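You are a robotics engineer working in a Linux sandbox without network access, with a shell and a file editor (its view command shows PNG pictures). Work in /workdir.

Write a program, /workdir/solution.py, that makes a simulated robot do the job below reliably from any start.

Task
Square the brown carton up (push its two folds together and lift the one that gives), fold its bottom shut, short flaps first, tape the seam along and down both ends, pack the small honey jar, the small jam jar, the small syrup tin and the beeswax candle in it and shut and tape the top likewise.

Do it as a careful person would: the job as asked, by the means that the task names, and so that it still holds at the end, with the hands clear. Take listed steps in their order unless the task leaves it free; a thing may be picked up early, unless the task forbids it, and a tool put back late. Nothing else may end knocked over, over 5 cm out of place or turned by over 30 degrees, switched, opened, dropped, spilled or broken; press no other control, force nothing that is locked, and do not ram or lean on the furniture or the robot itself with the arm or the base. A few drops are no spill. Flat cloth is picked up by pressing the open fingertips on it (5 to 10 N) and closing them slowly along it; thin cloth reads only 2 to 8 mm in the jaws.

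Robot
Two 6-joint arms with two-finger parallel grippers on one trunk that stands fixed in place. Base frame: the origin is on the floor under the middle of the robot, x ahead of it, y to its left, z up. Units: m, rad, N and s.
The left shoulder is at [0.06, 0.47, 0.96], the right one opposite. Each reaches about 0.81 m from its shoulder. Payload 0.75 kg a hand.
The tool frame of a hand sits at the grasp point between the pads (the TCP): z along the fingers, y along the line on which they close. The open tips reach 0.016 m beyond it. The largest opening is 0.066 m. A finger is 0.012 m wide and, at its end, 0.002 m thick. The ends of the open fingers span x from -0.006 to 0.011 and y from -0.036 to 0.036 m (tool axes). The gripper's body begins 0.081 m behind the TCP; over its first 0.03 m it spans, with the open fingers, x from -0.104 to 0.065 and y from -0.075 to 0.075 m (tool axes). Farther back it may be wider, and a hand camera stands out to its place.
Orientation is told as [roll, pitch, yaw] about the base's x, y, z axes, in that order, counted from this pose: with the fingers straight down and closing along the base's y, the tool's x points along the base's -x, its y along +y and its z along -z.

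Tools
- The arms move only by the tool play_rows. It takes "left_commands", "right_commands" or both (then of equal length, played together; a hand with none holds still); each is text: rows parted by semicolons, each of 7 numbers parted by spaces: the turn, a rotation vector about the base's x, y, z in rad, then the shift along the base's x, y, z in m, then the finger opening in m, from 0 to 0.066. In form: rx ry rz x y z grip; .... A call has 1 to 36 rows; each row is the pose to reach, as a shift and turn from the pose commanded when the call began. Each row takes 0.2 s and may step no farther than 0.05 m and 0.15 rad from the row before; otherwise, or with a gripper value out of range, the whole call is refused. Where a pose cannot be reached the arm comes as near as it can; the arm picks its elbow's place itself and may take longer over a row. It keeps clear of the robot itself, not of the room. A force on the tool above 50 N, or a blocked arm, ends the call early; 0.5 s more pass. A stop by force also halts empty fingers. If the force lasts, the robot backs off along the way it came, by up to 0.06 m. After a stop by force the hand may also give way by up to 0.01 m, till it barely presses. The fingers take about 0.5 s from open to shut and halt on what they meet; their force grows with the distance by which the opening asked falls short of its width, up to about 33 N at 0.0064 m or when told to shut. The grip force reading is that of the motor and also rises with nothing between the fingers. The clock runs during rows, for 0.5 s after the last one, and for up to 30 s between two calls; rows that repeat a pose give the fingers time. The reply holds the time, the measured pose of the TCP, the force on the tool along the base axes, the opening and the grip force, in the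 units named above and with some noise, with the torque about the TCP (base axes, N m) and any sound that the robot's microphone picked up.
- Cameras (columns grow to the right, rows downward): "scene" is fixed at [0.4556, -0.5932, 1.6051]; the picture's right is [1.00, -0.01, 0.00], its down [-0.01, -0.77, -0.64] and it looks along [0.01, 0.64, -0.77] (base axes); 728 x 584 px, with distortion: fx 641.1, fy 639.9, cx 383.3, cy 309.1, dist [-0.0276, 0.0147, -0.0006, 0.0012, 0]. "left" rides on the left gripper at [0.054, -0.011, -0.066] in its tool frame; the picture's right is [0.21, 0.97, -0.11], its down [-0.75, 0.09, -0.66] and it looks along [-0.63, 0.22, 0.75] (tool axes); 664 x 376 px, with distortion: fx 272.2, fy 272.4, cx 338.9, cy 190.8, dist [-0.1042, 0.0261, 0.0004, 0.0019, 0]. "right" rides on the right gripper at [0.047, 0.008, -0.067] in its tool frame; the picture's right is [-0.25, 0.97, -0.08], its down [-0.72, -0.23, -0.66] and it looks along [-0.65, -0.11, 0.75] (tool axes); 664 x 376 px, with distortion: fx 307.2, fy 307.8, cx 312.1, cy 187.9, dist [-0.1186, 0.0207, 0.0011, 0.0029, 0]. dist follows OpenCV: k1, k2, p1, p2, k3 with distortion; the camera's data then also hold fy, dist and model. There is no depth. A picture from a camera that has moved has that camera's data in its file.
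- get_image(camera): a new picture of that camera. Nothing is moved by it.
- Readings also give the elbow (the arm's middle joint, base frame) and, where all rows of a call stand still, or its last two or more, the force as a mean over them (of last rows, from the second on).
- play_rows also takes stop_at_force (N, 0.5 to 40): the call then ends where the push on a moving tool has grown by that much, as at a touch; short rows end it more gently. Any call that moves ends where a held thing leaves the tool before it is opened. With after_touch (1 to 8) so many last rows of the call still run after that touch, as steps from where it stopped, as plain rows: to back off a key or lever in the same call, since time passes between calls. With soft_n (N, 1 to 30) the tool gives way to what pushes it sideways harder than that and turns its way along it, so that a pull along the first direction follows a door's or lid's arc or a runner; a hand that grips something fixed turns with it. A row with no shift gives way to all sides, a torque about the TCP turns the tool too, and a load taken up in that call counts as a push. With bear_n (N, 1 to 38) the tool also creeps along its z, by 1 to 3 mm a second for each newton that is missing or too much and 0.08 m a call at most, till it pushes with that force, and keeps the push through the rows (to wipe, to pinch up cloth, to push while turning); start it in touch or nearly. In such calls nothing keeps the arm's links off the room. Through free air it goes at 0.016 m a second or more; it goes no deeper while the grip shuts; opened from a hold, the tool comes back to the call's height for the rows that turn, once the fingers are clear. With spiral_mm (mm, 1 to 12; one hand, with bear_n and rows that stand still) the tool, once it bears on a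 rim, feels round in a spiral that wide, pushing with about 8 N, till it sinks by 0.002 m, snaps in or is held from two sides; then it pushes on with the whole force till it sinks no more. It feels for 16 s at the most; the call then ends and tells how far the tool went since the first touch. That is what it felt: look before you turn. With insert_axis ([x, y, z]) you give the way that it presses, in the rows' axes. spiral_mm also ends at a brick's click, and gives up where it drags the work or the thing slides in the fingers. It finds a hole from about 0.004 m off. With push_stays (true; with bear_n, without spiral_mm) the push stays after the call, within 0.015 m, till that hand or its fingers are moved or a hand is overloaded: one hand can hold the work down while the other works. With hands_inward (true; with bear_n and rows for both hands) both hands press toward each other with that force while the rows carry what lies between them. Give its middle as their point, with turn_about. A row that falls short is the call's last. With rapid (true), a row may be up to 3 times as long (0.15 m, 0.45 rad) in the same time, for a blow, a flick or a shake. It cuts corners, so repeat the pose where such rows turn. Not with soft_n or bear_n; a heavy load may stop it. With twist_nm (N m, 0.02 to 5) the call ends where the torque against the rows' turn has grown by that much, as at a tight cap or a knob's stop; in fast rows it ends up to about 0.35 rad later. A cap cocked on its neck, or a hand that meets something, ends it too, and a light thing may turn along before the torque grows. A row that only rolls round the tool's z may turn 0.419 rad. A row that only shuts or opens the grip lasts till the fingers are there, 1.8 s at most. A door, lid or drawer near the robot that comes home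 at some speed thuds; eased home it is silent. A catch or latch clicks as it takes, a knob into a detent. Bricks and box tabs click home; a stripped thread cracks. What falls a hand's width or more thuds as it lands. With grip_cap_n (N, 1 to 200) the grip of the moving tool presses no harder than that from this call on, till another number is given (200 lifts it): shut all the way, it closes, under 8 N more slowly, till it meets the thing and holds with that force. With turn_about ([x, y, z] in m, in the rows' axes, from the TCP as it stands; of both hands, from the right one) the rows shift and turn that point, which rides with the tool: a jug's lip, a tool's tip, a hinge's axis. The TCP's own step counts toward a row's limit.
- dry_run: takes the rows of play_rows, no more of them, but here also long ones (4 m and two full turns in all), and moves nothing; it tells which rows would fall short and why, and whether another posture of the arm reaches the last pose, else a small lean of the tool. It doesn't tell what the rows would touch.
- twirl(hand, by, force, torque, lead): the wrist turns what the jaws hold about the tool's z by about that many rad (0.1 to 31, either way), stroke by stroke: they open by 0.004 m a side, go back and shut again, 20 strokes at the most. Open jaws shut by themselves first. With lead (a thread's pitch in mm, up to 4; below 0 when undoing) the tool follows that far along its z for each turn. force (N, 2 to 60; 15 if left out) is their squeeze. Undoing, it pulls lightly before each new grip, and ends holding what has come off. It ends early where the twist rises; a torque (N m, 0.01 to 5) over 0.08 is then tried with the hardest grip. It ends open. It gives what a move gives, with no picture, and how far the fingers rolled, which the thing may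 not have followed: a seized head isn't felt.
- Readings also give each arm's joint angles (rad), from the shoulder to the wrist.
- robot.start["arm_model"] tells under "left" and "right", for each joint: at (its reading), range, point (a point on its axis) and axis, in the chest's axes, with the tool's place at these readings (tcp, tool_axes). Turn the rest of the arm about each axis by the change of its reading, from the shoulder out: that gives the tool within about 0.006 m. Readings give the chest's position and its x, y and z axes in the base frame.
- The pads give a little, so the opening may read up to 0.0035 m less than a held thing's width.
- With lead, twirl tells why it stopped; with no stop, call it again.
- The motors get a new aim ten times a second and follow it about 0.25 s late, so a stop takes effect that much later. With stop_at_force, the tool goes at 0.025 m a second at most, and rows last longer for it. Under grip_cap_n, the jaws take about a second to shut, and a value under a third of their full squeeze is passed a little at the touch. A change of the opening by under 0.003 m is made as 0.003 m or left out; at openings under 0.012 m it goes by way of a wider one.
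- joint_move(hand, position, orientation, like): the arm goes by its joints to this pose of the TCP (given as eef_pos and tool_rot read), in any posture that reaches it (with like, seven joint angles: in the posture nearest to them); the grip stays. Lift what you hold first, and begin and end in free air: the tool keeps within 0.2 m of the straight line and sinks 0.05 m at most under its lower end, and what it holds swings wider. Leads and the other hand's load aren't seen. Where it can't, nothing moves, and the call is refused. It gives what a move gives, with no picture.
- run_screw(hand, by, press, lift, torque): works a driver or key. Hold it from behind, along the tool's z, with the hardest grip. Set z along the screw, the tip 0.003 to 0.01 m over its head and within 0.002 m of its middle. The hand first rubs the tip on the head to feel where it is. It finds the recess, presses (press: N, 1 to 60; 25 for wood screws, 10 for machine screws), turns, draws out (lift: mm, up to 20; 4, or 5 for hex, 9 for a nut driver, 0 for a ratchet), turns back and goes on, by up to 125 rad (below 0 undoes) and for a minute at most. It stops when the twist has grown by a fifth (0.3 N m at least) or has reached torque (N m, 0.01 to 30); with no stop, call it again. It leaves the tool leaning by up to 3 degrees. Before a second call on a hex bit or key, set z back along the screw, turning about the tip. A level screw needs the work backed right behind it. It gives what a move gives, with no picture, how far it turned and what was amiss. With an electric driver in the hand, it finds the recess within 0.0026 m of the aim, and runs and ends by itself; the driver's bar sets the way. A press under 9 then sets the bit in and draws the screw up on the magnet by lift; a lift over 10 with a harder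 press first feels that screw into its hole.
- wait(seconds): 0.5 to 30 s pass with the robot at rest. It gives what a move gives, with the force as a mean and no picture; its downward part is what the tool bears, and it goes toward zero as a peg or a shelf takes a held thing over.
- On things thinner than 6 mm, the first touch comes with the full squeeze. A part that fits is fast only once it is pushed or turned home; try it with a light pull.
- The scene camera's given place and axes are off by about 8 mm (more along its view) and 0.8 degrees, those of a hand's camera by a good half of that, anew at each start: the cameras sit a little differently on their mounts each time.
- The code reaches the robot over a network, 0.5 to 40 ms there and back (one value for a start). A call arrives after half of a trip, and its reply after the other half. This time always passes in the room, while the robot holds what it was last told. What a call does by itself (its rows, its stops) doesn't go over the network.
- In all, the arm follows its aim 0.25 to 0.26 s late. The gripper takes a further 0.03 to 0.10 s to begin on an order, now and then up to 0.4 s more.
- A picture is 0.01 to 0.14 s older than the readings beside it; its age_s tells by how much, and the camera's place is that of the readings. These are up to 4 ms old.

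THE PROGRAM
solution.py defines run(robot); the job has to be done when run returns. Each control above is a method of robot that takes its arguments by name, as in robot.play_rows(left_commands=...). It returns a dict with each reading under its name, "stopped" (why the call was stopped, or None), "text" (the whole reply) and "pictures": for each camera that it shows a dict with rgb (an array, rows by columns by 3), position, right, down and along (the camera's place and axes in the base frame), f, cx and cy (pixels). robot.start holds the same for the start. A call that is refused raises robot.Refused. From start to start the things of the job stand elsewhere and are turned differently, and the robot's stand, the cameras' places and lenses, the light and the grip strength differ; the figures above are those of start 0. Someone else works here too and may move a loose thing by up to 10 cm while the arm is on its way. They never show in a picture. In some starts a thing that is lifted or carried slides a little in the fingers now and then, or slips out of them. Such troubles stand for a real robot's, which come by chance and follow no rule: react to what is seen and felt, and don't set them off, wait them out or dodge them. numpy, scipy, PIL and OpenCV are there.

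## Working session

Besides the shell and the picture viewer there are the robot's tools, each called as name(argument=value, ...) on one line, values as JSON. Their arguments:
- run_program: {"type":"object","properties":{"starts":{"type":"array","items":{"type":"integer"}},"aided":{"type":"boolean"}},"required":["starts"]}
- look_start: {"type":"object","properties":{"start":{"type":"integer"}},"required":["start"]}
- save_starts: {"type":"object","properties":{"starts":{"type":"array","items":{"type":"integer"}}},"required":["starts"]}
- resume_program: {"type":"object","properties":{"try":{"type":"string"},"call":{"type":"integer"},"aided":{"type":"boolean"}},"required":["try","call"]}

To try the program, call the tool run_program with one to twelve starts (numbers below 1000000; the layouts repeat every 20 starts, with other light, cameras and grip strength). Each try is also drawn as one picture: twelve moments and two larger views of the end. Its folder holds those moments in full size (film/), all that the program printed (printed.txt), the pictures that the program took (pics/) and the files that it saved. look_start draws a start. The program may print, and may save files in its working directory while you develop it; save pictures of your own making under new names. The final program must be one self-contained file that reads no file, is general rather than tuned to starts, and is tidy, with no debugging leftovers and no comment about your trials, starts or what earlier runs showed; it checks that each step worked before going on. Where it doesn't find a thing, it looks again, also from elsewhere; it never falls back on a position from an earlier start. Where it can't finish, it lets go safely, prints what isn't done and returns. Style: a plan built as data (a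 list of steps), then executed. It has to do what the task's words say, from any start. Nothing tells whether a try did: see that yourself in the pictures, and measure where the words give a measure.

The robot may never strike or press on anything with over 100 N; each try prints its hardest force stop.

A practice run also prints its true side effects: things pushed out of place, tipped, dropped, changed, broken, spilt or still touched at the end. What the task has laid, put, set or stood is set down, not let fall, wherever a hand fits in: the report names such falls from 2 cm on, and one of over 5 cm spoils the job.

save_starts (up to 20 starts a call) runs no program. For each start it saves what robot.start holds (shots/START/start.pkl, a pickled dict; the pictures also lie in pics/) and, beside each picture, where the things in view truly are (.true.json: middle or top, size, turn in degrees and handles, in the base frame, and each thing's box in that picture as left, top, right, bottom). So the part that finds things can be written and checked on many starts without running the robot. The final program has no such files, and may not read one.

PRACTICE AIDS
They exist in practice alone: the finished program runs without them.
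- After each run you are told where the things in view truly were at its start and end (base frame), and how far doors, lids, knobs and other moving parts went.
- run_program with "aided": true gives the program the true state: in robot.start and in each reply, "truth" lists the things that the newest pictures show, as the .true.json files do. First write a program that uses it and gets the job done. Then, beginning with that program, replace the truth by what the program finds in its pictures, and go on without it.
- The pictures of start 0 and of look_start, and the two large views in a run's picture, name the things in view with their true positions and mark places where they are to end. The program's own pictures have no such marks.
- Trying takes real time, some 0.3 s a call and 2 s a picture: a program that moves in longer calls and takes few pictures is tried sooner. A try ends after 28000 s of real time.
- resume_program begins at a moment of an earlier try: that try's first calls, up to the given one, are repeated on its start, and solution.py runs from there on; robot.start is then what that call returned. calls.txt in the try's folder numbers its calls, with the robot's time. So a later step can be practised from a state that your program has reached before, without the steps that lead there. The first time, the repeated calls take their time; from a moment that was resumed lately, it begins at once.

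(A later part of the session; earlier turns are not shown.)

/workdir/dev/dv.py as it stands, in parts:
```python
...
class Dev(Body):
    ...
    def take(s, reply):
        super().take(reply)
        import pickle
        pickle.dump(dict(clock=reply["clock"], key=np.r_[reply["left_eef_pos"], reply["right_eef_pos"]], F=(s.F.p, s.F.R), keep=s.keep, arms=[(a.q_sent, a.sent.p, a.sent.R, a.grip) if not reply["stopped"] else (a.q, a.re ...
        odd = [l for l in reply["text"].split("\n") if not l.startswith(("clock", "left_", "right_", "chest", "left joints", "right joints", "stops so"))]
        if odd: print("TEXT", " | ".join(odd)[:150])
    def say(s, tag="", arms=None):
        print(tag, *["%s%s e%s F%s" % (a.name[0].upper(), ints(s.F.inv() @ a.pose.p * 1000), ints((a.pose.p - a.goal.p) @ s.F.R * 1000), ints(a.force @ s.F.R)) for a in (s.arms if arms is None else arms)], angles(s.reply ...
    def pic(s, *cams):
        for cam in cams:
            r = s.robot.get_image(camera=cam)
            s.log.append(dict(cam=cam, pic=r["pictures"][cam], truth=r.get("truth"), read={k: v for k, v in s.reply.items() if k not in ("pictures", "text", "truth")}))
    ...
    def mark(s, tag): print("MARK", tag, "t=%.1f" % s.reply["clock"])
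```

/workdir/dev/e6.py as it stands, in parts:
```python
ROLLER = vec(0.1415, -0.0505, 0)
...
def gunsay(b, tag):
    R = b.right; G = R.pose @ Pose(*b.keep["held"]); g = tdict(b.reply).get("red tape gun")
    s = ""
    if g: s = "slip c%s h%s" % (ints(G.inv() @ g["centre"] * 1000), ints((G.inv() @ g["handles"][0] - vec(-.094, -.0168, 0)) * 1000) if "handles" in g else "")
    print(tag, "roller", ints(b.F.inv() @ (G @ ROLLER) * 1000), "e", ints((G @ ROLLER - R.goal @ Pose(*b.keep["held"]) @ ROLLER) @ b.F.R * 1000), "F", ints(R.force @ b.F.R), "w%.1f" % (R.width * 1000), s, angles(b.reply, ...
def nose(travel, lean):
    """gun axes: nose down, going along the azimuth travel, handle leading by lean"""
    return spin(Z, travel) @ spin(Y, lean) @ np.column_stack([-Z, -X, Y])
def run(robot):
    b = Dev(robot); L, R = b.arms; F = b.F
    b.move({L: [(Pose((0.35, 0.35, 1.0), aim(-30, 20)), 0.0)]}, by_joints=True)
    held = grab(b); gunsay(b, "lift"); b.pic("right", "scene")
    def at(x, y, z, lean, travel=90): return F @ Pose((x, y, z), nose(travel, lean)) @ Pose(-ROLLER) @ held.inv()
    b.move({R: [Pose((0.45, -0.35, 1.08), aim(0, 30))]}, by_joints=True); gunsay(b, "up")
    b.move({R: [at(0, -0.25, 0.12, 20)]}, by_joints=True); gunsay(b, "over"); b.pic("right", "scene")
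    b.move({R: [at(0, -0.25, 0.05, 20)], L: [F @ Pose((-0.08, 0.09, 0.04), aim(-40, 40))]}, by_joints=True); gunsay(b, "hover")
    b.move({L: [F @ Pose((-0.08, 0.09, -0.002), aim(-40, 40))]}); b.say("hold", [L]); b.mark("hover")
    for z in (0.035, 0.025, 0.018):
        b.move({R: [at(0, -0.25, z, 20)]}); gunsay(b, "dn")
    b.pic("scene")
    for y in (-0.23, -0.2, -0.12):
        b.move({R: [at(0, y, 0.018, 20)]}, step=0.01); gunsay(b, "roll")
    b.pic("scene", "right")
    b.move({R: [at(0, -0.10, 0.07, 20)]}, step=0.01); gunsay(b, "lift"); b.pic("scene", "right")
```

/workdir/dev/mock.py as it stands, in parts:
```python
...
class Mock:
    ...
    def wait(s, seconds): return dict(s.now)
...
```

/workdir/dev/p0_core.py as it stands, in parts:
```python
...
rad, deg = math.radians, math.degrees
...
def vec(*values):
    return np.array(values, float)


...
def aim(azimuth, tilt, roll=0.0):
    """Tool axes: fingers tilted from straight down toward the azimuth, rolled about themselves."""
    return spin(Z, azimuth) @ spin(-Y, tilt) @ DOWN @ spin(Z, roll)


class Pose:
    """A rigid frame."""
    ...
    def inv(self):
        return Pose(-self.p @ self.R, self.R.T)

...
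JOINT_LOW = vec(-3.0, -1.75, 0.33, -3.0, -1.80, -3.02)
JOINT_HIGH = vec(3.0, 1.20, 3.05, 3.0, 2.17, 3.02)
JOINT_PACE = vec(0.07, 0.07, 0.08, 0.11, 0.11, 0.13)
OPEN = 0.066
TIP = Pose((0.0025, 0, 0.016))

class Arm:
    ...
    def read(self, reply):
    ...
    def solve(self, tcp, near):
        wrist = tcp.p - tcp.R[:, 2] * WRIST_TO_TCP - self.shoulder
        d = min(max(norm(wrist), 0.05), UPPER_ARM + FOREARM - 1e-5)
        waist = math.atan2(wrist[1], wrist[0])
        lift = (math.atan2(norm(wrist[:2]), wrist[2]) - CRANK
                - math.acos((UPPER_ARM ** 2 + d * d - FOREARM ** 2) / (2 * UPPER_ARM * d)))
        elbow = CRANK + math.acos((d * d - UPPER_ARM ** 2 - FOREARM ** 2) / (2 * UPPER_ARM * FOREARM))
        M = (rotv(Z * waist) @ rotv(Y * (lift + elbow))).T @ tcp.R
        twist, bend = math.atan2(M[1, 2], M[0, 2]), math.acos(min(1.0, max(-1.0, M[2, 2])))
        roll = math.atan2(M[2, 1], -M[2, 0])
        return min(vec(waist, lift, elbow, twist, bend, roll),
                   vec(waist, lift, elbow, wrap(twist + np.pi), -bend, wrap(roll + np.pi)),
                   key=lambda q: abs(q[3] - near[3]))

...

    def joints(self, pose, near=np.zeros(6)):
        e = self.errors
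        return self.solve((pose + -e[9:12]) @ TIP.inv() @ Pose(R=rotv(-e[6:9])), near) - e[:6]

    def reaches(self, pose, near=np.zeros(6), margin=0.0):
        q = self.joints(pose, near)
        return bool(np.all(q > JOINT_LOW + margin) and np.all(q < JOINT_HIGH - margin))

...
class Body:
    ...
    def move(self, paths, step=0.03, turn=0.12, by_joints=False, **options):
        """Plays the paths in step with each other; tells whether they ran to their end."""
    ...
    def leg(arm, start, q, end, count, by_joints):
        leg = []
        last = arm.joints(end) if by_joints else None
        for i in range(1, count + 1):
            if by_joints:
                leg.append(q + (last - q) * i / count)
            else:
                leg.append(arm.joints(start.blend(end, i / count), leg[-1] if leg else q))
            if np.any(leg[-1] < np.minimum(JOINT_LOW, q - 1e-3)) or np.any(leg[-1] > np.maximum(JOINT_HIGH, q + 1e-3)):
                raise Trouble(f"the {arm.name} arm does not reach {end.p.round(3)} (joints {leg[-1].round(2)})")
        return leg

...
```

View /workdir/my/leaf.png

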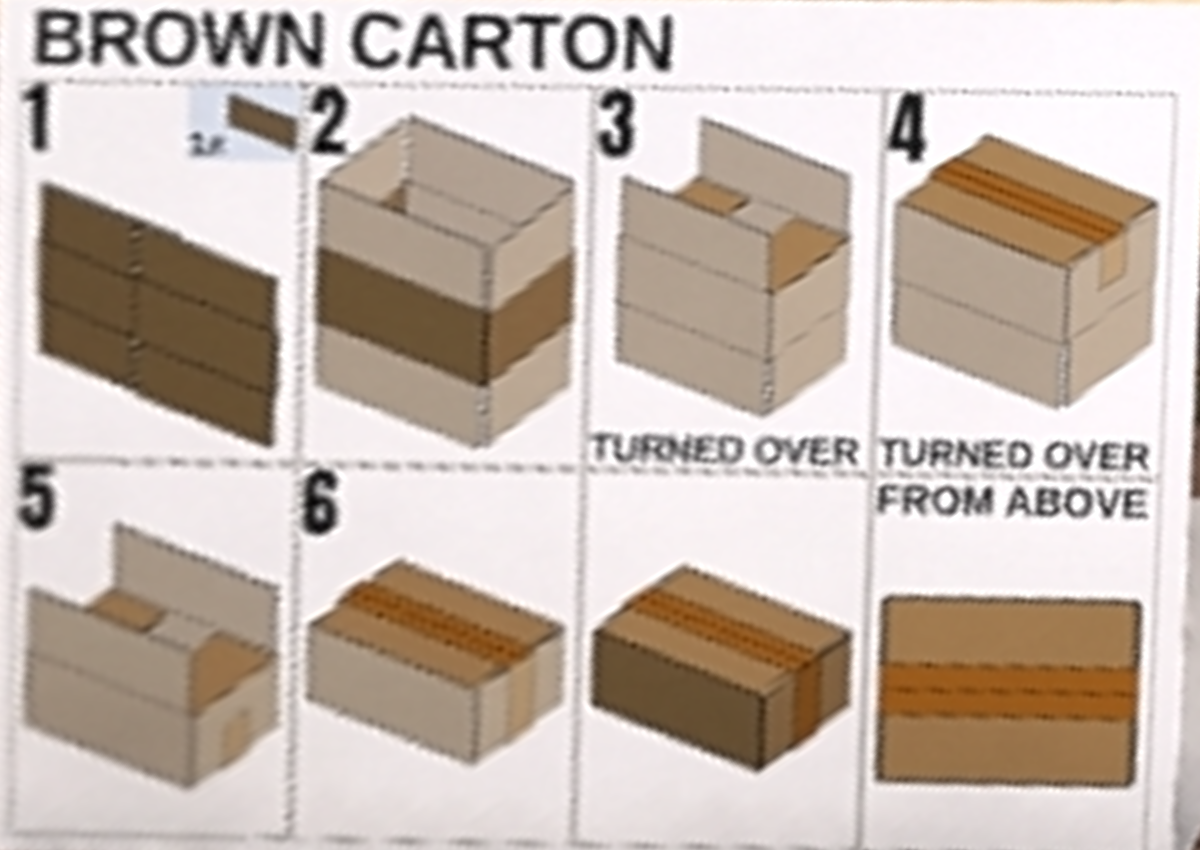

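View /workdir/runs/014_start7/film.png

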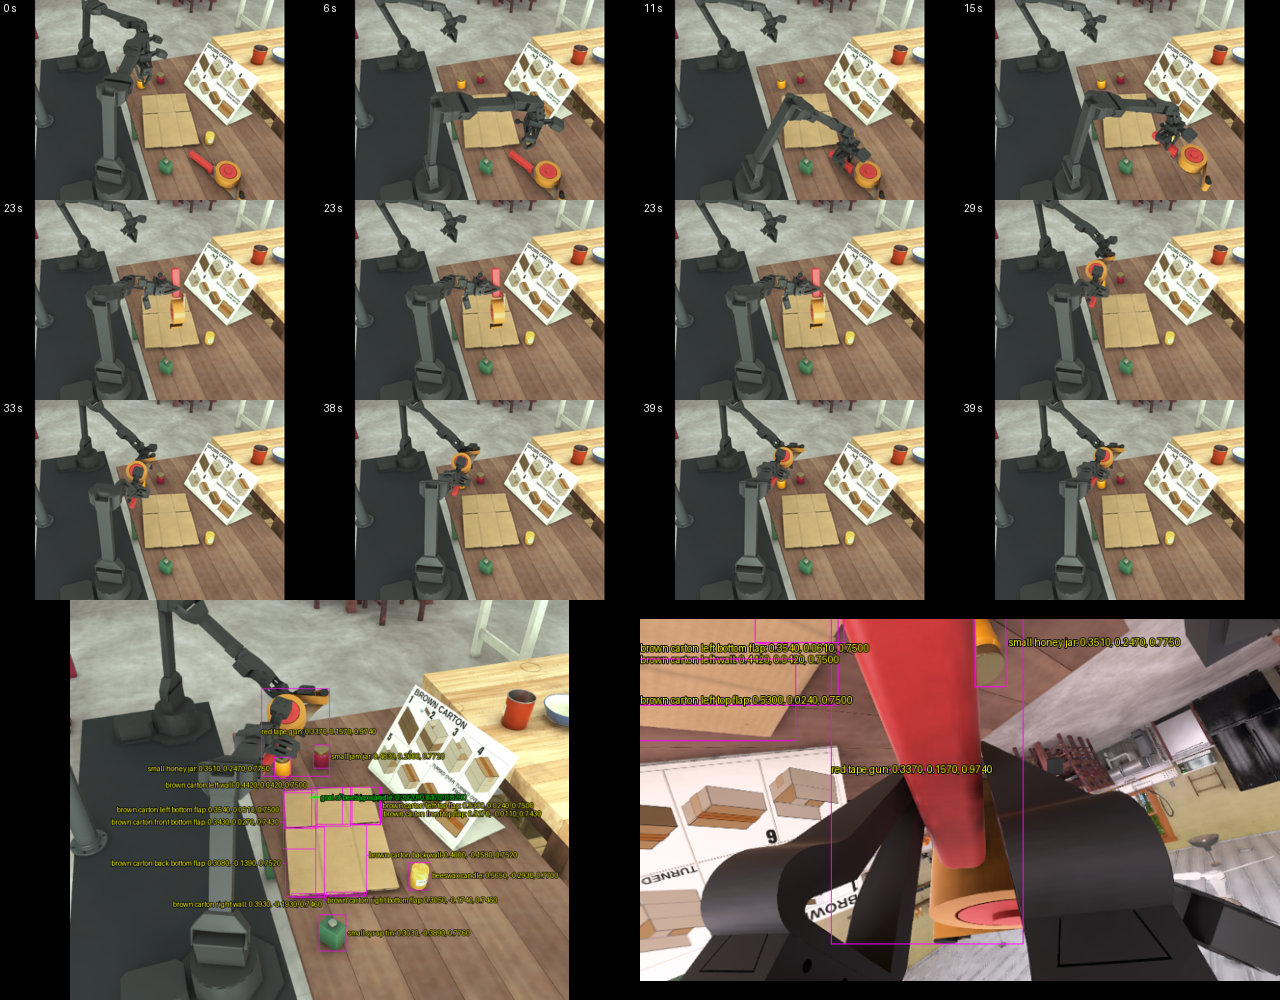

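```bash
cd /workdir; cat runs/014_start7/calls.txt | cut -c1-110; ls runs/014_start7/pics; python3 - <<'E'
import pickle,numpy as np
f=open('runs/014_start7/state.pkl','rb')
while 1:
    try: s=pickle.load(f)
    except EOFError: break
    print(round(s['clock'],1), np.round(s['reply']['right_joint angles'],2), np.round(s['arms'][1][0],2))
    if 25<s['clock']<30: print(s['reply']['text'][-700:])
E
```

```text
1 2.2 s play_rows
2 5.5 s play_rows
3 5.5 s get_image
4 6.3 s play_rows
5 8.0 s play_rows
6 8.7 s play_rows
7 9.6 s play_rows
8 10.3 s play_rows
9 11.0 s play_rows
10 11.7 s play_rows
11 13.2 s play_rows
12 15.3 s play_rows
13 15.3 s get_image
14 15.3 s get_image
15 17.8 s play_rows
16 23.3 s play_rows
17 23.3 s get_image
18 23.3 s get_image
19 29.2 s play_rows
20 29.9 s play_rows
21 30.8 s play_rows
22 31.5 s play_rows
23 32.2 s play_rows
24 33.3 s play_rows
25 33.3 s get_image
26 34.2 s play_rows
27 35.6 s play_rows
28 37.7 s play_rows
29 37.7 s get_image
30 37.7 s get_image
31 39.4 s play_rows
32 39.4 s get_image
33 39.4 s get_image
000_left.json
000_left.png
000_right.json
000_right.png
000_scene.json
000_scene.png
004_right.json
004_right.png
015_right.json
015_right.png
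016_scene.json
016_scene.png
020_right.json
020_right.png
021_scene.json
021_scene.png
029_scene.json
029_scene.png
033_scene.json
033_scene.png
034_right.json
034_right.png
036_scene.json
036_scene.png
037_right.json
037_right.png
2.2 [1.05 0.26 0.   1.2  0.   1.69 1.05] [1.05 0.26 1.2  0.   1.69 1.05]
5.5 [0.06 0.14 0.   1.72 0.   1.25 0.63] [ 0.06  0.13  1.72 -0.01  1.25  0.64]
6.3 [0.06 0.14 0.   1.72 0.   1.25 0.63] [ 0.06  0.13  1.72 -0.01  1.25  0.64]
8.0 [ 0.18  0.35  0.    1.85 -0.22  0.84  1.46] [ 0.18  0.38  1.84 -0.21  0.84  1.47]
8.7 [ 0.18  0.39  0.    1.86 -0.22  0.81  1.48] [ 0.18  0.42  1.84 -0.21  0.81  1.48]
9.6 [ 0.18  0.52  0.    1.88 -0.26  0.66  1.53] [ 0.18  0.55  1.85 -0.24  0.67  1.52]
10.3 [ 0.18  0.53  0.    1.88 -0.25  0.66  1.53] [ 0.18  0.56  1.85 -0.23  0.67  1.51]
11.0 [ 0.18  0.53  0.    1.87 -0.24  0.67  1.52] [ 0.18  0.56  1.84 -0.23  0.67  1.51]
11.7 [ 0.18  0.53  0.    1.87 -0.24  0.67  1.52] [ 0.18  0.55  1.84 -0.24  0.67  1.52]
13.2 [ 0.18  0.53  0.    1.87 -0.25  0.66  1.52] [ 0.18  0.55  1.84 -0.24  0.67  1.52]
15.3 [ 0.18  0.29  0.    1.75 -0.18  1.06  1.42] [ 0.18  0.27  1.72 -0.17  1.07  1.41]
17.8 [ 0.4  -0.16  0.    1.75 -0.21  1.06  0.51] [ 0.42 -0.19  1.75 -0.24  1.05  0.53]
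23.3 [ 1.14  0.08  0.    2.01 -1.47  1.27 -1.36] [ 1.14  0.08  2.03 -1.52  1.26 -1.34]
29.2 [ 1.14  0.14  0.    2.08  0.52  0.03 -0.29] [ 1.14  0.18  2.09  0.75 -0.68  1.14]
]
right_eef_pos: [0.2626, -0.0185, 0.9425]
right_tool_rot: [0.285, -0.864, 0.792]
right_contact_force: [-5.1, -6.7, -1.9]
right_moment: [-0.43, 0.17, 0.13]
right_grip_width: 0.0218
right_gripper_force: 29.9
right_joint angles: [1.143, 0.138, 0.0, 2.084, 0.515, 0.026, -0.291]
right_elbow: [0.1021, -0.379, 1.249]
right hand out of reach, approached as far as the arm can: row 24 (row 24: the arm can't take that pose from this posture; short by 0.005 m and 0.087 rad)
left joints allow a turn about the tool's z of: [2.967, -3.142]
right joints allow a turn about the tool's z of: [5.236, -2.793]
chest position: [0.0001, -0.0001, 0.96]
chest axes: [[1.0, 0.0, 0.0], [0.0, 1.0, 0.0], [0.0, 0.0, 1.0]]
29.9 [ 1.14  0.14  0.    2.08  0.57  0.03 -0.35] [ 1.14  0.22  2.11  1.57 -1.38  2.03]
58]
right_eef_pos: [0.2637, -0.0187, 0.9429]
right_tool_rot: [0.284, -0.866, 0.791]
right_contact_force: [-5.3, -6.8, -1.6]
right_moment: [-0.22, 0.0, -0.04]
right_grip_width: 0.0218
right_gripper_force: 30.3
right_joint angles: [1.141, 0.138, 0.0, 2.084, 0.569, 0.026, -0.346]
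right_elbow: [0.1021, -0.379, 1.249]
right hand out of reach, approached as far as the arm can: row 1 (row 1: the arm can't take that pose from this posture; short by 0.012 m and 0.122 rad)
left joints allow a turn about the tool's z of: [2.967, -3.142]
right joints allow a turn about the tool's z of: [5.411, -2.618]
chest position: [0.0001, -0.0001, 0.96]
chest axes: [[1.0, 0.0, 0.0], [0.0, 1.0, 0.0], [0.0, 0.0, 1.0]]
30.8 [ 1.14  0.14  0.    2.08  0.57  0.03 -0.35] [ 1.14  0.22  2.11  1.57 -1.38  2.03]
31.5 [ 1.14  0.14  0.    2.08  0.63  0.02 -0.41] [ 1.14  0.26  2.13  1.55 -1.38  2.08]
32.2 [ 1.14  0.14  0.    2.08  0.69  0.02 -0.46] [ 1.14  0.28  2.13  1.55 -1.38  2.11]
33.3 [ 1.14  0.16  0.    2.08  0.77  0.01 -0.55] [ 1.14  0.3   2.13  1.54 -1.38  2.14]
34.2 [ 1.15  0.21  0.    2.02  0.81  0.01 -0.58] [ 1.16  0.35  2.05  1.56 -1.39  2.1 ]
35.6 [ 1.15  0.29  0.    1.91  0.63  0.03 -0.39] [ 1.17  0.41  1.93  1.58 -1.4   2.04]
37.7 [ 1.18  0.52  0.    1.54 -0.17  0.2   0.48] [ 1.21  0.61  1.55  1.64 -1.44  1.86]
39.4 [ 1.2   0.54  0.    1.37 -0.07  0.39  0.43] [ 1.21  0.59  1.4   1.68 -1.46  1.68]
```

```bash
cd /workdir/dev; python3 - <<'E'
s=open('p0_core.py').read()
s=s.replace("last = arm.joints(end) if by_joints else None","last = arm.joints(end, q) if by_joints else None")
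s=s.replace("key=lambda q: abs(q[3] - near[3]))","key=lambda q: abs(q[3] - near[3]) + abs(q[4] - near[4]))")
s=s.replace("def joints(self, pose, near=np.zeros(6)):","def joints(self, pose, near=RELAXED):").replace("def reaches(self, pose, near=np.zeros(6), margin=0.0):","def reaches(self, pose, near=RELAXED, margin=0.0):")
s=s.replace("OPEN = 0.066\n","RELAXED = vec(0, 0, 1.6, 0, 1.2, 0)\nOPEN = 0.066\n")
open('p0_core.py','w').write(s)
s=open('e6.py').read()
a=s.index("    b.move({L: [(Pose((0.35, 0.35"); c=s.index("    b.move({R: [at(0, -0.25, 0.05")
s=s[:a]+"    held = Pose(*b.keep['held'])\n    def at(x, y, z, lean, travel=90): return F @ Pose((x, y, z), nose(travel, lean)) @ Pose(-ROLLER) @ held.inv()\n"+s[c:]
open('e7.py','w').write(s)
E
./mk p0_core.py dv.py e7.py; ./cn 014 23.3
```

```text
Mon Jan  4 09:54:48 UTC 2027
16 23.3 s play_rows
mock ok, 12 s, min wrist 0.06
```

resume_program(try="014_start7", call=16, aided=true)

```text
start 7: the program ran to its end; ended at 35 s after 14 calls; force stops 0; side effects: gift tape gun is still touched; picture: runs/015_start7/film.png
truly, at the start (base frame, m): brown carton middle [0.435, 0.008, 0.743], turned -102.0 degrees; small honey jar middle [0.351, 0.247, 0.775], turned -174.0 degrees; brown carton inside top [0.392, 0.017, 0.829], turned -102.0 degrees; small jam jar middle [0.483, 0.26, 0.772], turned 170.0 degrees; small syrup tin middle [0.303, -0.389, 0.776], turned 125.0 degrees; beeswax candle middle [0.565, -0.293, 0.77], turned 32.0 degrees; brown carton left bottom flap middle [0.354, 0.061, 0.75], turned to 0.0 degrees (shut 90.0, open 0.0); brown carton front bottom flap middle [0.343, 0.027, 0.743], turned to 0.0 degrees (shut 90.0, open 0.0); brown carton left wall middle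 [0.442, 0.042, 0.75], turned to 2.0 degrees (shut 90.0, open 0.0); brown carton back bottom flap middle [0.308, -0.139, 0.752], turned to 0.0 degrees (shut 90.0, open 0.0); brown carton right bottom flap middle [0.305, -0.174, 0.746], turned to -0.0 degrees (shut 90.0, open 0.0); brown carton back wall middle [0.4, -0.158, 0.752], turned to 178.0 degrees (shut 90.0, open 0.0); brown carton left top flap middle [0.53, 0.024, 0.75], turned to 0.0 degrees (shut 90.0, open 0.0); brown carton right wall middle [0.393, -0.193, 0.746], turned to 2.0 degrees (shut 90.0, open 0.0); brown carton front top flap middle [0.527, -0.011, 0.743], turned to 0.0 degrees (shut 90.0, open 0.0); brown carton back top flap middle [0.492, -0.178, 0.752], turned to 0.0 degrees (shut 90.0, open 0.0)
truly, at the end (base frame, m): brown carton middle [0.435, 0.008, 0.743], turned -102.0 degrees; small honey jar middle [0.351, 0.247, 0.775], turned -174.0 degrees; brown carton inside top [0.392, 0.017, 0.829], turned -102.0 degrees; small jam jar middle [0.483, 0.26, 0.772], turned 170.0 degrees; small syrup tin middle [0.303, -0.389, 0.776], turned 125.0 degrees; beeswax candle middle [0.565, -0.293, 0.77], turned 32.0 degrees; red tape gun middle [0.427, -0.099, 0.955], turned -97.0 degrees; brown carton left bottom flap middle [0.354, 0.061, 0.75], turned to 0.0 degrees (shut 90.0, open 0.0); brown carton left wall middle [0.442, 0.042, 0.75], turned to 2.0 degrees (shut 90.0, open 0.0); brown carton front bottom flap middle [0.343, 0.027, 0.743], turned to -0.0 degrees (shut 90.0, open 0.0); brown carton left top flap middle [0.53, 0.024, 0.75], turned to 0.0 degrees (shut 90.0, open 0.0); brown carton front top flap middle [0.527, -0.011, 0.743], turned to -0.0 degrees (shut 90.0, open 0.0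); brown carton back wall middle [0.4, -0.158, 0.752], turned to 178.0 degrees (shut 90.0, open 0.0); brown carton back top flap middle [0.492, -0.178, 0.752], turned to 0.0 degrees (shut 90.0, open 0.0); brown carton back bottom flap middle [0.308, -0.139, 0.752], turned to 0.0 degrees (shut 90.0, open 0.0); brown carton right wall middle [0.393, -0.193, 0.746], turned to 2.0 degrees (shut 90.0, open 0.0)
truly, parts that move: brown carton left bottom flap turns from 90 (shut) to 0 (open) degrees: 0 at the start, 0 to 0 on the way, 0 at the end; brown carton front bottom flap turns from 90 (shut) to 0 (open) degrees: 0 at the start, 0 to 0 on the way, -0 at the end; brown carton left wall turns from 90 (shut) to 0 (open) degrees: 2 at the start, 2 to 2 on the way, 2 at the end; brown carton back bottom flap turns from 90 (shut) to 0 (open) degrees: 0 at the start, 0 to 0 on the way, 0 at the end; brown carton right bottom flap turns from 90 (shut) to 0 (open) degrees: -0 at the start, -0 to -0 on the way, -0 at the end; brown carton back wall turns from 90 (shut) to 0 (open) degrees: 178 at the start, 178 to 178 on the way, 178 at the end; brown carton left top flap turns from 90 (shut) to 0 (open) degrees: 0 at the start, 0 to 0 on the way, 0 at the end; brown carton right wall turns from 90 (shut) to 0 (open) degrees: 2 at the start, 2 to 2 on the way, 2 at the end
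resumed 014_start7 0.0001
TEXT left hand out of reach, approached as far as the arm can: row 10 (row 10: the arm can't take that pose from this posture; short by 0.03 m and 0.07 rad
hover roller (-6,-252,58) e (-6,-2,8) F (1,0,0) w21.8 slip c(2,5,-17) h(3,5,-11) lw=2 C(0,0,1) y-102 t0
TEXT left hand out of reach, approached as far as the arm can: row 1 (row 1: the arm can't take that pose from this posture; short by 0.015 m and 0.0 rad)
hold L(-63,136,81) e(17,46,83) F(0,2,3) lw=2 C(0,0,1) y-102 t0
MARK hover t=26.8
dn roller (-6,-253,44) e (-6,-3,9) F (0,1,0) w21.8 slip c(3,6,-17) h(4,6,-11) lw=2 C(0,0,1) y-102 t0
dn roller (-7,-251,34) e (-7,-1,9) F (0,2,0) w21.8 slip c(3,5,-17) h(3,6,-11) lw=2 C(0,0,1) y-102 t0
dn roller (-7,-252,27) e (-7,-2,9) F (-1,2,1) w21.8 slip c(3,6,-16) h(3,6,-10) lw=2 C(0,0,1) y-102 t0
roll roller (-8,-236,24) e (-8,-6,6) F (-1,-8,-2) w21.8 slip c(2,5,-17) h(3,6,-11) lw=2 C(0,0,2) y-102 t1
roll roller (-8,-206,23) e (-8,-6,5) F (-1,-9,-2) w21.8 slip c(2,5,-17) h(3,6,-10) lw=2 C(0,0,4) y-102 t1
roll roller (-5,-128,24) e (-5,-8,6) F (-2,-11,1) w21.8 slip c(0,4,-16) h(1,4,-10) lw=2 C(0,0,1) y-102 t0
lift roller (-6,-108,63) e (-6,-8,-7) F (-1,-8,-6) w21.8 slip c(0,4,-16) h(1,4,-9) lw=2 C(0,0,1) y-102 t0
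```

```bash
cd /workdir/dev; ls ../runs/015_start7/pics ../runs/015_start7/film; python3 mont.py a 2 640 ../runs/015_start7/pics/*scene.png:200,150,600,450 2>&1 | tail -1; cat mont.py
```

```text
../runs/015_start7/film:
00_0s.png
01_6s.png
02_11s.png
03_11s.png
04_18s.png
05_23s.png
06_29s.png
07_29s.png
08_33s.png
09_33s.png
10_35s.png
11_35s.png

../runs/015_start7/pics:
028_scene.json
028_scene.png
032_scene.json
032_scene.png
033_right.json
033_right.png
035_scene.json
035_scene.png
036_right.json
036_right.png
TypeError: 'NoneType' object is not subscriptable
import sys, cv2, numpy as np
out, cols, w = sys.argv[1], int(sys.argv[2]), int(sys.argv[3])
ims = []
for f in sys.argv[4:]:
    f, _, crop = f.partition(":")
    im = cv2.imread(f)
    if crop:
        a, b, c, d = map(int, crop.split(",")); im = im[b:d, a:c]
    im = cv2.resize(im, (w, int(im.shape[0] * w / im.shape[1])), interpolation=cv2.INTER_AREA if w < im.shape[1] else cv2.INTER_CUBIC)
    cv2.putText(im, f.split("/")[-1][:-4], (4, 14), 0, 0.5, (0, 255, 255), 1)
    ims.append(im)
rows = []
for i in range(0, len(ims), cols):
    r = ims[i:i + cols]; h = max(x.shape[0] for x in r)
    r = [np.pad(x, ((0, h - x.shape[0]), (0, 0), (0, 0))) for x in r] + [np.zeros((h, w, 3), np.uint8)] * (cols - len(r))
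    rows.append(np.hstack(r))
cv2.imwrite("/workdir/my/" + out + ".png", np.vstack(rows))
```

```bash
cd /workdir/dev; P=../runs/015_start7/pics; python3 mont.py a 3 420 $P/028_scene.png:320,260,520,440 $P/032_scene.png:320,260,520,440 $P/035_scene.png:320,260,520,440 $P/033_right.png $P/036_right.png
```

```text
(no output)
```

View /workdir/my/a.png

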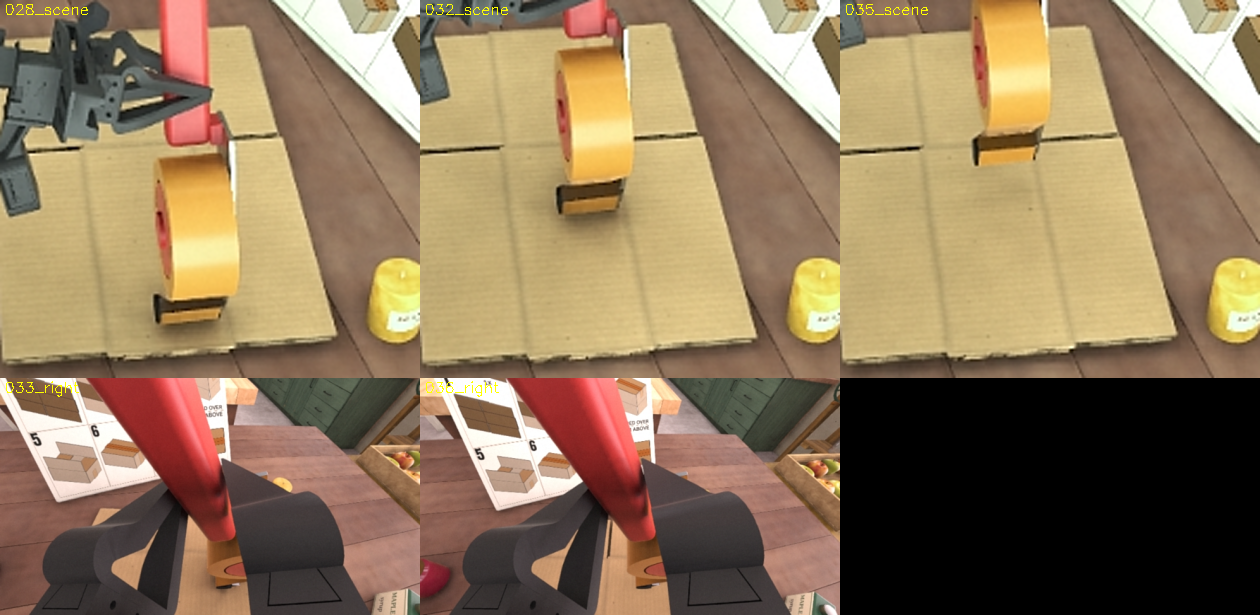

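```bash
cd /workdir/dev; python3 - <<'E'
s=open('e6.py').read()
s=s[:s.index("def run")]
open('gun.py','w').write(s)
open('e7.py','w').write('''
def run(robot):
    b = Dev(robot); L, R = b.arms; F = b.F
    held = Pose(*b.keep['held'])
    def at(x, y, z, lean, travel=90): return F @ Pose((x, y, z), nose(travel, lean)) @ Pose(-ROLLER) @ held.inv()
    b.move({R: [at(-0.02, -0.2, 0.05, 20)]})
    for z in (0.02, 0.01, 0.0, -0.008):
        b.move({R: [at(-0.02, -0.2, z, 20)]}); gunsay(b, "dn")
    for y in (-0.16, -0.08, 0.0, 0.07):
        b.move({R: [at(-0.02, y, -0.002, 20)]}, step=0.01); gunsay(b, "roll")
    b.pic("scene")
    b.move({R: [at(-0.02, 0.09, 0.07, 20)]}, step=0.01); gunsay(b, "lift"); b.pic("scene")
''')
E
./mk p0_core.py dv.py gun.py e7.py; ./cn 014 23.3; python3 - <<'E'
import pickle,numpy as np
f=open('/workdir/runs/015_start7/state.pkl','rb')
s=pickle.load(f)
print(np.round(s['reply']['left_joint angles'],2), np.round(s['arms'][0][0],2)); print(s['reply']['text'][-600:])
E
```

```text
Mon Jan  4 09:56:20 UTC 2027
16 23.3 s play_rows
79,-2) e (-7,1,0) F (1,1,-1) w0.0 slip c(-56,205,-38) h(-55,205,-32) rw=2 C(0,0,1) y-102 t0
roll roller (-27,1,-2) e (-7,1,0) F (1,1,-1) w0.0 slip c(-30,281,-41) h(-29,281,-34) rw=2 C(0,0,1) y-102 t0

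[(337, 'b.move({R: [at(-0.02, y, -0.002, 20)]}, step=0.01); gunsay(b, "roll")')] Trouble('the right arm does not reach [0.46  0.113 0.943] (joints [ 1.27  1.22  0.42 -1.4   1.43 -1.8 ])')
[ 0.75  0.29  0.    2.15  0.31  0.05 -0.49] [-0.84  0.45  2.15  0.4  -0.17 -0.23]
from this posture; short by 0.03 m and 0.07 rad)
right_eef_pos: [0.3922, -0.1995, 0.9977]
right_tool_rot: [0.859, 1.209, -2.473]
right_contact_force: [0.7, 0.3, 0.4]
right_moment: [0.22, -0.01, -0.12]
right_grip_width: 0.0218
right_gripper_force: 30.0
right_joint angles: [1.143, 0.204, 0.0, 2.087, -1.525, 1.265, -1.161]
right_elbow: [0.1089, -0.3621, 1.2418]
left joints allow a turn about the tool's z of: [2.793, -4.189]
right joints allow a turn about the tool's z of: [4.189, -1.745]
chest position: [0.0001, -0.0001, 0.96]
chest axes: [[1.0, 0.0, -0.0001], [0.0, 1.0, 0.0], [0.0001, 0.0, 1.0]]
```

resume_program(try="014_start7", call=16, aided=true)

```text
start 7: the program crashed; ended at 33 s after 8 calls; force stops 0; side effects: gift tape gun is still touched; picture: runs/016_start7/film.png
truly, at the start (base frame, m): brown carton middle [0.435, 0.008, 0.743], turned -102.0 degrees; small honey jar middle [0.351, 0.247, 0.775], turned -174.0 degrees; brown carton inside top [0.392, 0.017, 0.829], turned -102.0 degrees; small jam jar middle [0.483, 0.26, 0.772], turned 170.0 degrees; small syrup tin middle [0.303, -0.389, 0.776], turned 125.0 degrees; beeswax candle middle [0.565, -0.293, 0.77], turned 32.0 degrees; brown carton left bottom flap middle [0.354, 0.061, 0.75], turned to 0.0 degrees (shut 90.0, open 0.0); brown carton front bottom flap middle [0.343, 0.027, 0.743], turned to 0.0 degrees (shut 90.0, open 0.0); brown carton left wall middle [0.442, 0.042, 0.75], turned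 to 2.0 degrees (shut 90.0, open 0.0); brown carton back bottom flap middle [0.308, -0.139, 0.752], turned to 0.0 degrees (shut 90.0, open 0.0); brown carton right bottom flap middle [0.305, -0.174, 0.746], turned to -0.0 degrees (shut 90.0, open 0.0); brown carton back wall middle [0.4, -0.158, 0.752], turned to 178.0 degrees (shut 90.0, open 0.0); brown carton left top flap middle [0.53, 0.024, 0.75], turned to 0.0 degrees (shut 90.0, open 0.0); brown carton right wall middle [0.393, -0.193, 0.746], turned to 2.0 degrees (shut 90.0, open 0.0); brown carton front top flap middle [0.527, -0.011, 0.743], turned to 0.0 degrees (shut 90.0, open 0.0); brown carton back top flap middle [0.492, -0.178, 0.752], turned to 0.0 degrees (shut 90.0, open 0.0)
truly, at the end (base frame, m): brown carton middle [0.435, 0.008, 0.743], turned -102.0 degrees; small honey jar middle [0.351, 0.247, 0.775], turned -174.0 degrees; brown carton inside top [0.392, 0.017, 0.829], turned -102.0 degrees; small jam jar middle [0.483, 0.26, 0.772], turned 170.0 degrees; small syrup tin middle [0.303, -0.389, 0.776], turned 125.0 degrees; beeswax candle middle [0.565, -0.293, 0.77], turned 32.0 degrees; red tape gun middle [0.429, 0.0, 0.914], turned -99.0 degrees; brown carton left wall middle [0.442, 0.042, 0.749], turned to 2.0 degrees (shut 90.0, open 0.0); brown carton left bottom flap middle [0.354, 0.061, 0.749], turned to 0.0 degrees (shut 90.0, open 0.0); brown carton left top flap middle [0.53, 0.024, 0.749], turned to 0.0 degrees (shut 90.0, open 0.0); brown carton front bottom flap middle [0.343, 0.027, 0.743], turned to 0.0 degrees (shut 90.0, open 0.0); brown carton front top flap middle [0.527, -0.011, 0.743], turned to 0.0 degrees (shut 90.0, open 0.0); brown carton back wall middle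 [0.4, -0.158, 0.752], turned to 178.0 degrees (shut 90.0, open 0.0); brown carton back bottom flap middle [0.308, -0.139, 0.752], turned to 0.0 degrees (shut 90.0, open 0.0); brown carton back top flap middle [0.492, -0.178, 0.752], turned to 0.0 degrees (shut 90.0, open 0.0); brown carton right wall middle [0.393, -0.193, 0.746], turned to 2.0 degrees (shut 90.0, open 0.0)
truly, parts that move: brown carton left bottom flap turns from 90 (shut) to 0 (open) degrees: 0 at the start, 0 to 0 on the way, 0 at the end; brown carton front bottom flap turns from 90 (shut) to 0 (open) degrees: 0 at the start, 0 to 0 on the way, 0 at the end; brown carton left wall turns from 90 (shut) to 0 (open) degrees: 2 at the start, 2 to 2 on the way, 2 at the end; brown carton back bottom flap turns from 90 (shut) to 0 (open) degrees: 0 at the start, 0 to 0 on the way, 0 at the end; brown carton right bottom flap turns from 90 (shut) to 0 (open) degrees: -0 at the start, -0 to -0 on the way, 0 at the end; brown carton back wall turns from 90 (shut) to 0 (open) degrees: 178 at the start, 178 to 178 on the way, 178 at the end; brown carton left top flap turns from 90 (shut) to 0 (open) degrees: 0 at the start, 0 to 0 on the way, 0 at the end; brown carton right wall turns from 90 (shut) to 0 (open) degrees: 2 at the start, 2 to 2 on the way, 2 at the end
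resumed 014_start7 0.0001
dn roller (-26,-203,22) e (-6,-3,2) F (-1,0,-1) w21.8 slip c(1,5,-17) h(2,6,-11) lw=2 C(0,0,4) y-102 t2
dn roller (-22,-202,22) e (-2,-2,12) F (-1,1,9) w21.8 slip c(1,5,-17) h(2,6,-11) lw=2 C(0,0,5) y-102 t2
dn roller (-18,-201,21) e (2,-1,21) F (-1,0,17) w21.8 slip c(1,6,-16) h(2,6,-11) lw=2 C(0,0,5) y-102 t2
dn roller (-15,-199,20) e (5,1,28) F (0,0,22) w21.8 slip c(0,7,-16) h(1,6,-11) lw=2 C(0,0,5) y-102 t2
roll roller (-16,-177,14) e (4,-17,16) F (0,-8,12) w22.7 slip c(-2,11,-15) h(0,3,-12) lw=2 C(0,0,5) y-102 t2
roll roller (-17,-96,16) e (3,-16,18) F (0,-11,11) w22.7 slip c(-4,10,-14) h(-1,1,-11) lw=2 C(0,0,1) y-102 t0
roll roller (-17,-13,14) e (3,-13,16) F (-1,-18,9) w22.7 slip c(-6,7,-14) h(-3,-2,-11) lw=2 C(0,0,1) y-102 t0
Traceback (most recent call last):
  File "solution.py", line 337, in run
    b.move({R: [at(-0.02, y, -0.002, 20)]}, step=0.01); gunsay(b, "roll")
    ~~~~~~^^^^^^^^^^^^^^^^^^^^^^^^^^^^^^^^^^^^^^^^^^^^
  File "solution.py", line 182, in move
    legs = {arm: self.leg(arm, *now[arm][:2], ends[arm][0], count, by_joints) for arm in paths}
                 ~~~~~~~~^^^^^^^^^^^^^^^^^^^^^^^^^^^^^^^^^^^^^^^^^^^^^^^^^^^^
  File "solution.py", line 204, in leg
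    raise Trouble(f"the {arm.name} arm does not reach {end.p.round(3)} (joints {leg[-1].round(2)})")
<run_path>.Trouble: the right arm does not reach [0.46  0.113 0.943] (joints [ 1.27  1.22  0.42 -1.4   1.43 -1.8 ])
```

```bash
cd /workdir/dev; P=../runs/016_start7/film; ls $P; python3 mont.py a 2 500 $P/$(ls $P | tail -3 | head -1):300,200,540,440 $P/$(ls $P | tail -1):300,200,540,440
```

```text
00_18s.png
01_18s.png
02_23s.png
03_23s.png
04_23s.png
05_23s.png
06_29s.png
07_29s.png
08_29s.png
09_29s.png
10_33s.png
11_33s.png
```

View /workdir/my/a.png

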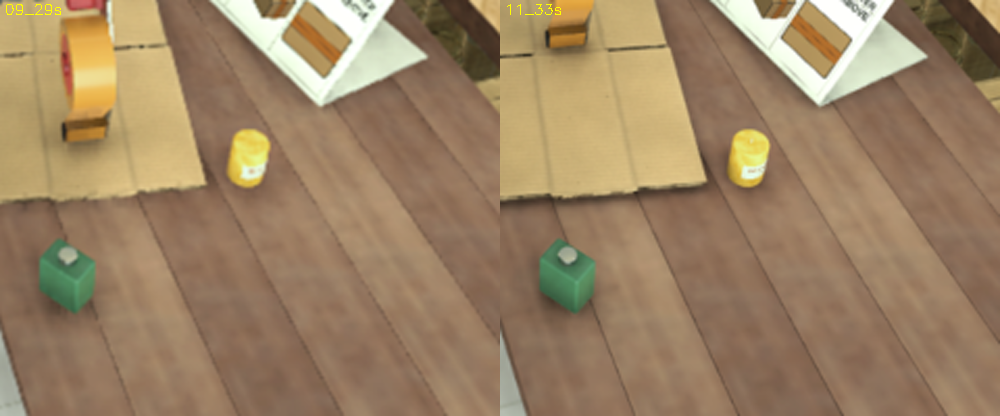

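```bash
cd /workdir/dev
cat mock.py; python3 - <<'E'
import pickle,numpy as np
f=open('/workdir/runs/012_start7/state.pkl','rb')
i=0
while 1:
    try: s=pickle.load(f)
    except EOFError: break
    r=s['reply']
    if s['clock']>28: print(round(s['clock'],1), np.round(r['left_eef_pos'],3), np.round(r['right_eef_pos'],3))
E
```

```text
"""ideal kinematic follower: checks reach only.  usage: mock.py START [state.pkl]"""
import sys, pickle, json, runpy, io, contextlib, numpy as np, traceback
from scipy.spatial.transform import Rotation
M = runpy.run_path("/workdir/solution.py")
class Mock:
    class Refused(Exception): pass
    def __init__(s, n, state=None):
        s.start = pickle.load(open(f"/workdir/shots/{n}/start.pkl", "rb"))
        s.start["truth"] = json.load(open(f"/workdir/shots/{n}/pics/000_scene.true.json"))["things"]
        if state: s.start.update(pickle.load(open(state, "rb")))
        s.now = dict(s.start); s.arms = {h: M["Arm"](h, s.start) for h in ("left", "right")}; s.t = 0; s.minw = 9
    def play_rows(s, **k):
        for h, a in s.arms.items():
            if h + "_commands" in k:
                o = a.sent; rows = k[h + "_commands"].split(";")
                for row in rows:
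                    v = np.array(row.split(), float); a.sent = M["Pose"](o.p + v[3:6], M["rotv"](v[:3]) @ o.R); a.q = a.solve(a.sent, a.q); s.minw = min(s.minw, abs(a.q[4]))
                q = a.q.copy(); q[[0, 3, 5]] *= -a.side
                s.now.update({h + "_eef_pos": list(a.sent.p), h + "_tool_rot": list(Rotation.from_matrix(a.sent.R @ M["DOWN"].T).as_euler("xyz")), h + "_joint angles": list(np.insert(q, 2, 0)), h + "_grip_width": v[6]})
        s.t += 0.5 + 0.2 * len(rows); s.now["clock"] = s.t
        return dict(s.now)
    def wait(s, seconds): return dict(s.now)
    def get_image(s, camera): return dict(s.now)
r = Mock(*sys.argv[1:]); out = io.StringIO()
try:
    import os; os.chdir("/tmp")
    with contextlib.redirect_stdout(out): M["run"](r)
    print("mock ok, %.0f s, min wrist %.2f" % (r.t, r.minw))
except Exception as e:
    print(out.getvalue()[-200:]); print([(f.lineno, f.line[:110]) for f in traceback.extract_tb(e.__traceback__)[1:] if f.name not in ("move", "leg")], repr(e))
28.2 [0.375 0.451 0.902] [ 0.565 -0.287  0.789]
31.7 [0.375 0.451 0.902] [ 0.663 -0.352  0.79 ]
34.0 [0.375 0.451 0.902] [ 0.658 -0.354  0.885]
36.7 [0.463 0.16  0.869] [ 0.376 -0.299  0.878]
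38.0 [0.457 0.149 0.763] [ 0.374 -0.302  0.779]
38.7 [0.462 0.146 0.759] [ 0.37  -0.304  0.768]
39.4 [0.463 0.146 0.759] [ 0.375 -0.302  0.769]
40.1 [0.462 0.146 0.748] [ 0.375 -0.302  0.762]
41.8 [0.465 0.147 0.748] [ 0.383 -0.279  0.763]
45.5 [0.467 0.15  0.748] [ 0.39 -0.23  0.87]
46.4 [0.467 0.15  0.748] [ 0.382 -0.257  0.888]
47.9 [0.467 0.15  0.748] [ 0.376 -0.268  0.815]
49.6 [0.467 0.15  0.748] [ 0.39  -0.198  0.873]
50.7 [0.467 0.15  0.748] [ 0.398 -0.164  0.891]
51.8 [0.467 0.15  0.748] [ 0.385 -0.224  0.853]
53.9 [0.467 0.15  0.748] [ 0.405 -0.125  0.893]
55.0 [0.467 0.15  0.748] [ 0.392 -0.193  0.872]
56.9 [0.467 0.15  0.748] [ 0.41  -0.099  0.891]
58.0 [0.467 0.15  0.748] [ 0.396 -0.171  0.88 ]
68.5 [0.467 0.15  0.748] [ 0.396 -0.171  0.88 ]
```

```bash
cd /workdir/dev; python3 - <<'E'
s=open('p0_core.py').read()
s=s.replace("""            if np.any(leg[-1] < np.minimum(JOINT_LOW, q - 1e-3)) or np.any(leg[-1] > np.maximum(JOINT_HIGH, q + 1e-3)):""","""            if (np.any(leg[-1] < np.minimum(JOINT_LOW, q - 1e-3)) or np.any(leg[-1] > np.maximum(JOINT_HIGH, q + 1e-3))
                    or abs(leg[-1][4]) < min(LEAST_BEND, abs(q[4]) - 1e-3)):""")
s=s.replace("OPEN = 0.066\n","LEAST_BEND = 0.16\nOPEN = 0.066\n")
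open('p0_core.py','w').write(s)
open('e8.py','w').write('''
def run(robot):
    b = Dev(robot); L, R = b.arms; F = b.F
    P = lambda x, y, z, A: F @ Pose((x, y, z), A)
    arc = lambda a, r=0.155, off=0.006: P(0, -0.11 - r * math.cos(rad(a)) - off * math.sin(rad(a)), r * math.sin(rad(a)) - off * math.cos(rad(a)) + 0.006, aim(90, 30 + min(a, 90) * 0.4, 90))
    larc = lambda a, r=0.06, off=0.008: P(0, 0.13 - r * math.cos(rad(a)) + off * math.sin(rad(a)), r * math.sin(rad(a)) + off * math.cos(rad(a)), aim(-90, 76, 0))
    b.move({R: [arc(a) for a in (5, 10, 20, 30, 40, 50)]}, step=0.012); b.say("50", [R])
    b.move({L: [L.goal + vec(0, 0.01, 0.06), (larc(50, off=0.02), 0.05)]}); b.say("free", [L])
    b.move({L: [larc(50)]}); b.say("on", [L])
    lo = 50
    for top in (100, 112, 124):
        A = np.arange(lo, top + 1, 4)
        b.move({L: [larc(a) for a in A], R: [arc(a) for a in A]}); b.say("a%d" % top)
        b.move({L: [larc(top - 25, off=0.012), larc(top - 25, off=0.04)], R: [arc(top - 25), arc(top - 50)]}, step=0.015); b.say("rel", [])
        lo = top - 48
    b.take(robot.wait(seconds=20)); b.say("wait", []); b.pic("scene"); b.mark("sq")
''')
E
./mk p0_core.py dv.py e8.py; ./cn 012 41.8
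```

```text
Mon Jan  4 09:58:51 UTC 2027
21 41.8 s play_rows
mock ok, 27 s, min wrist 0.41
```

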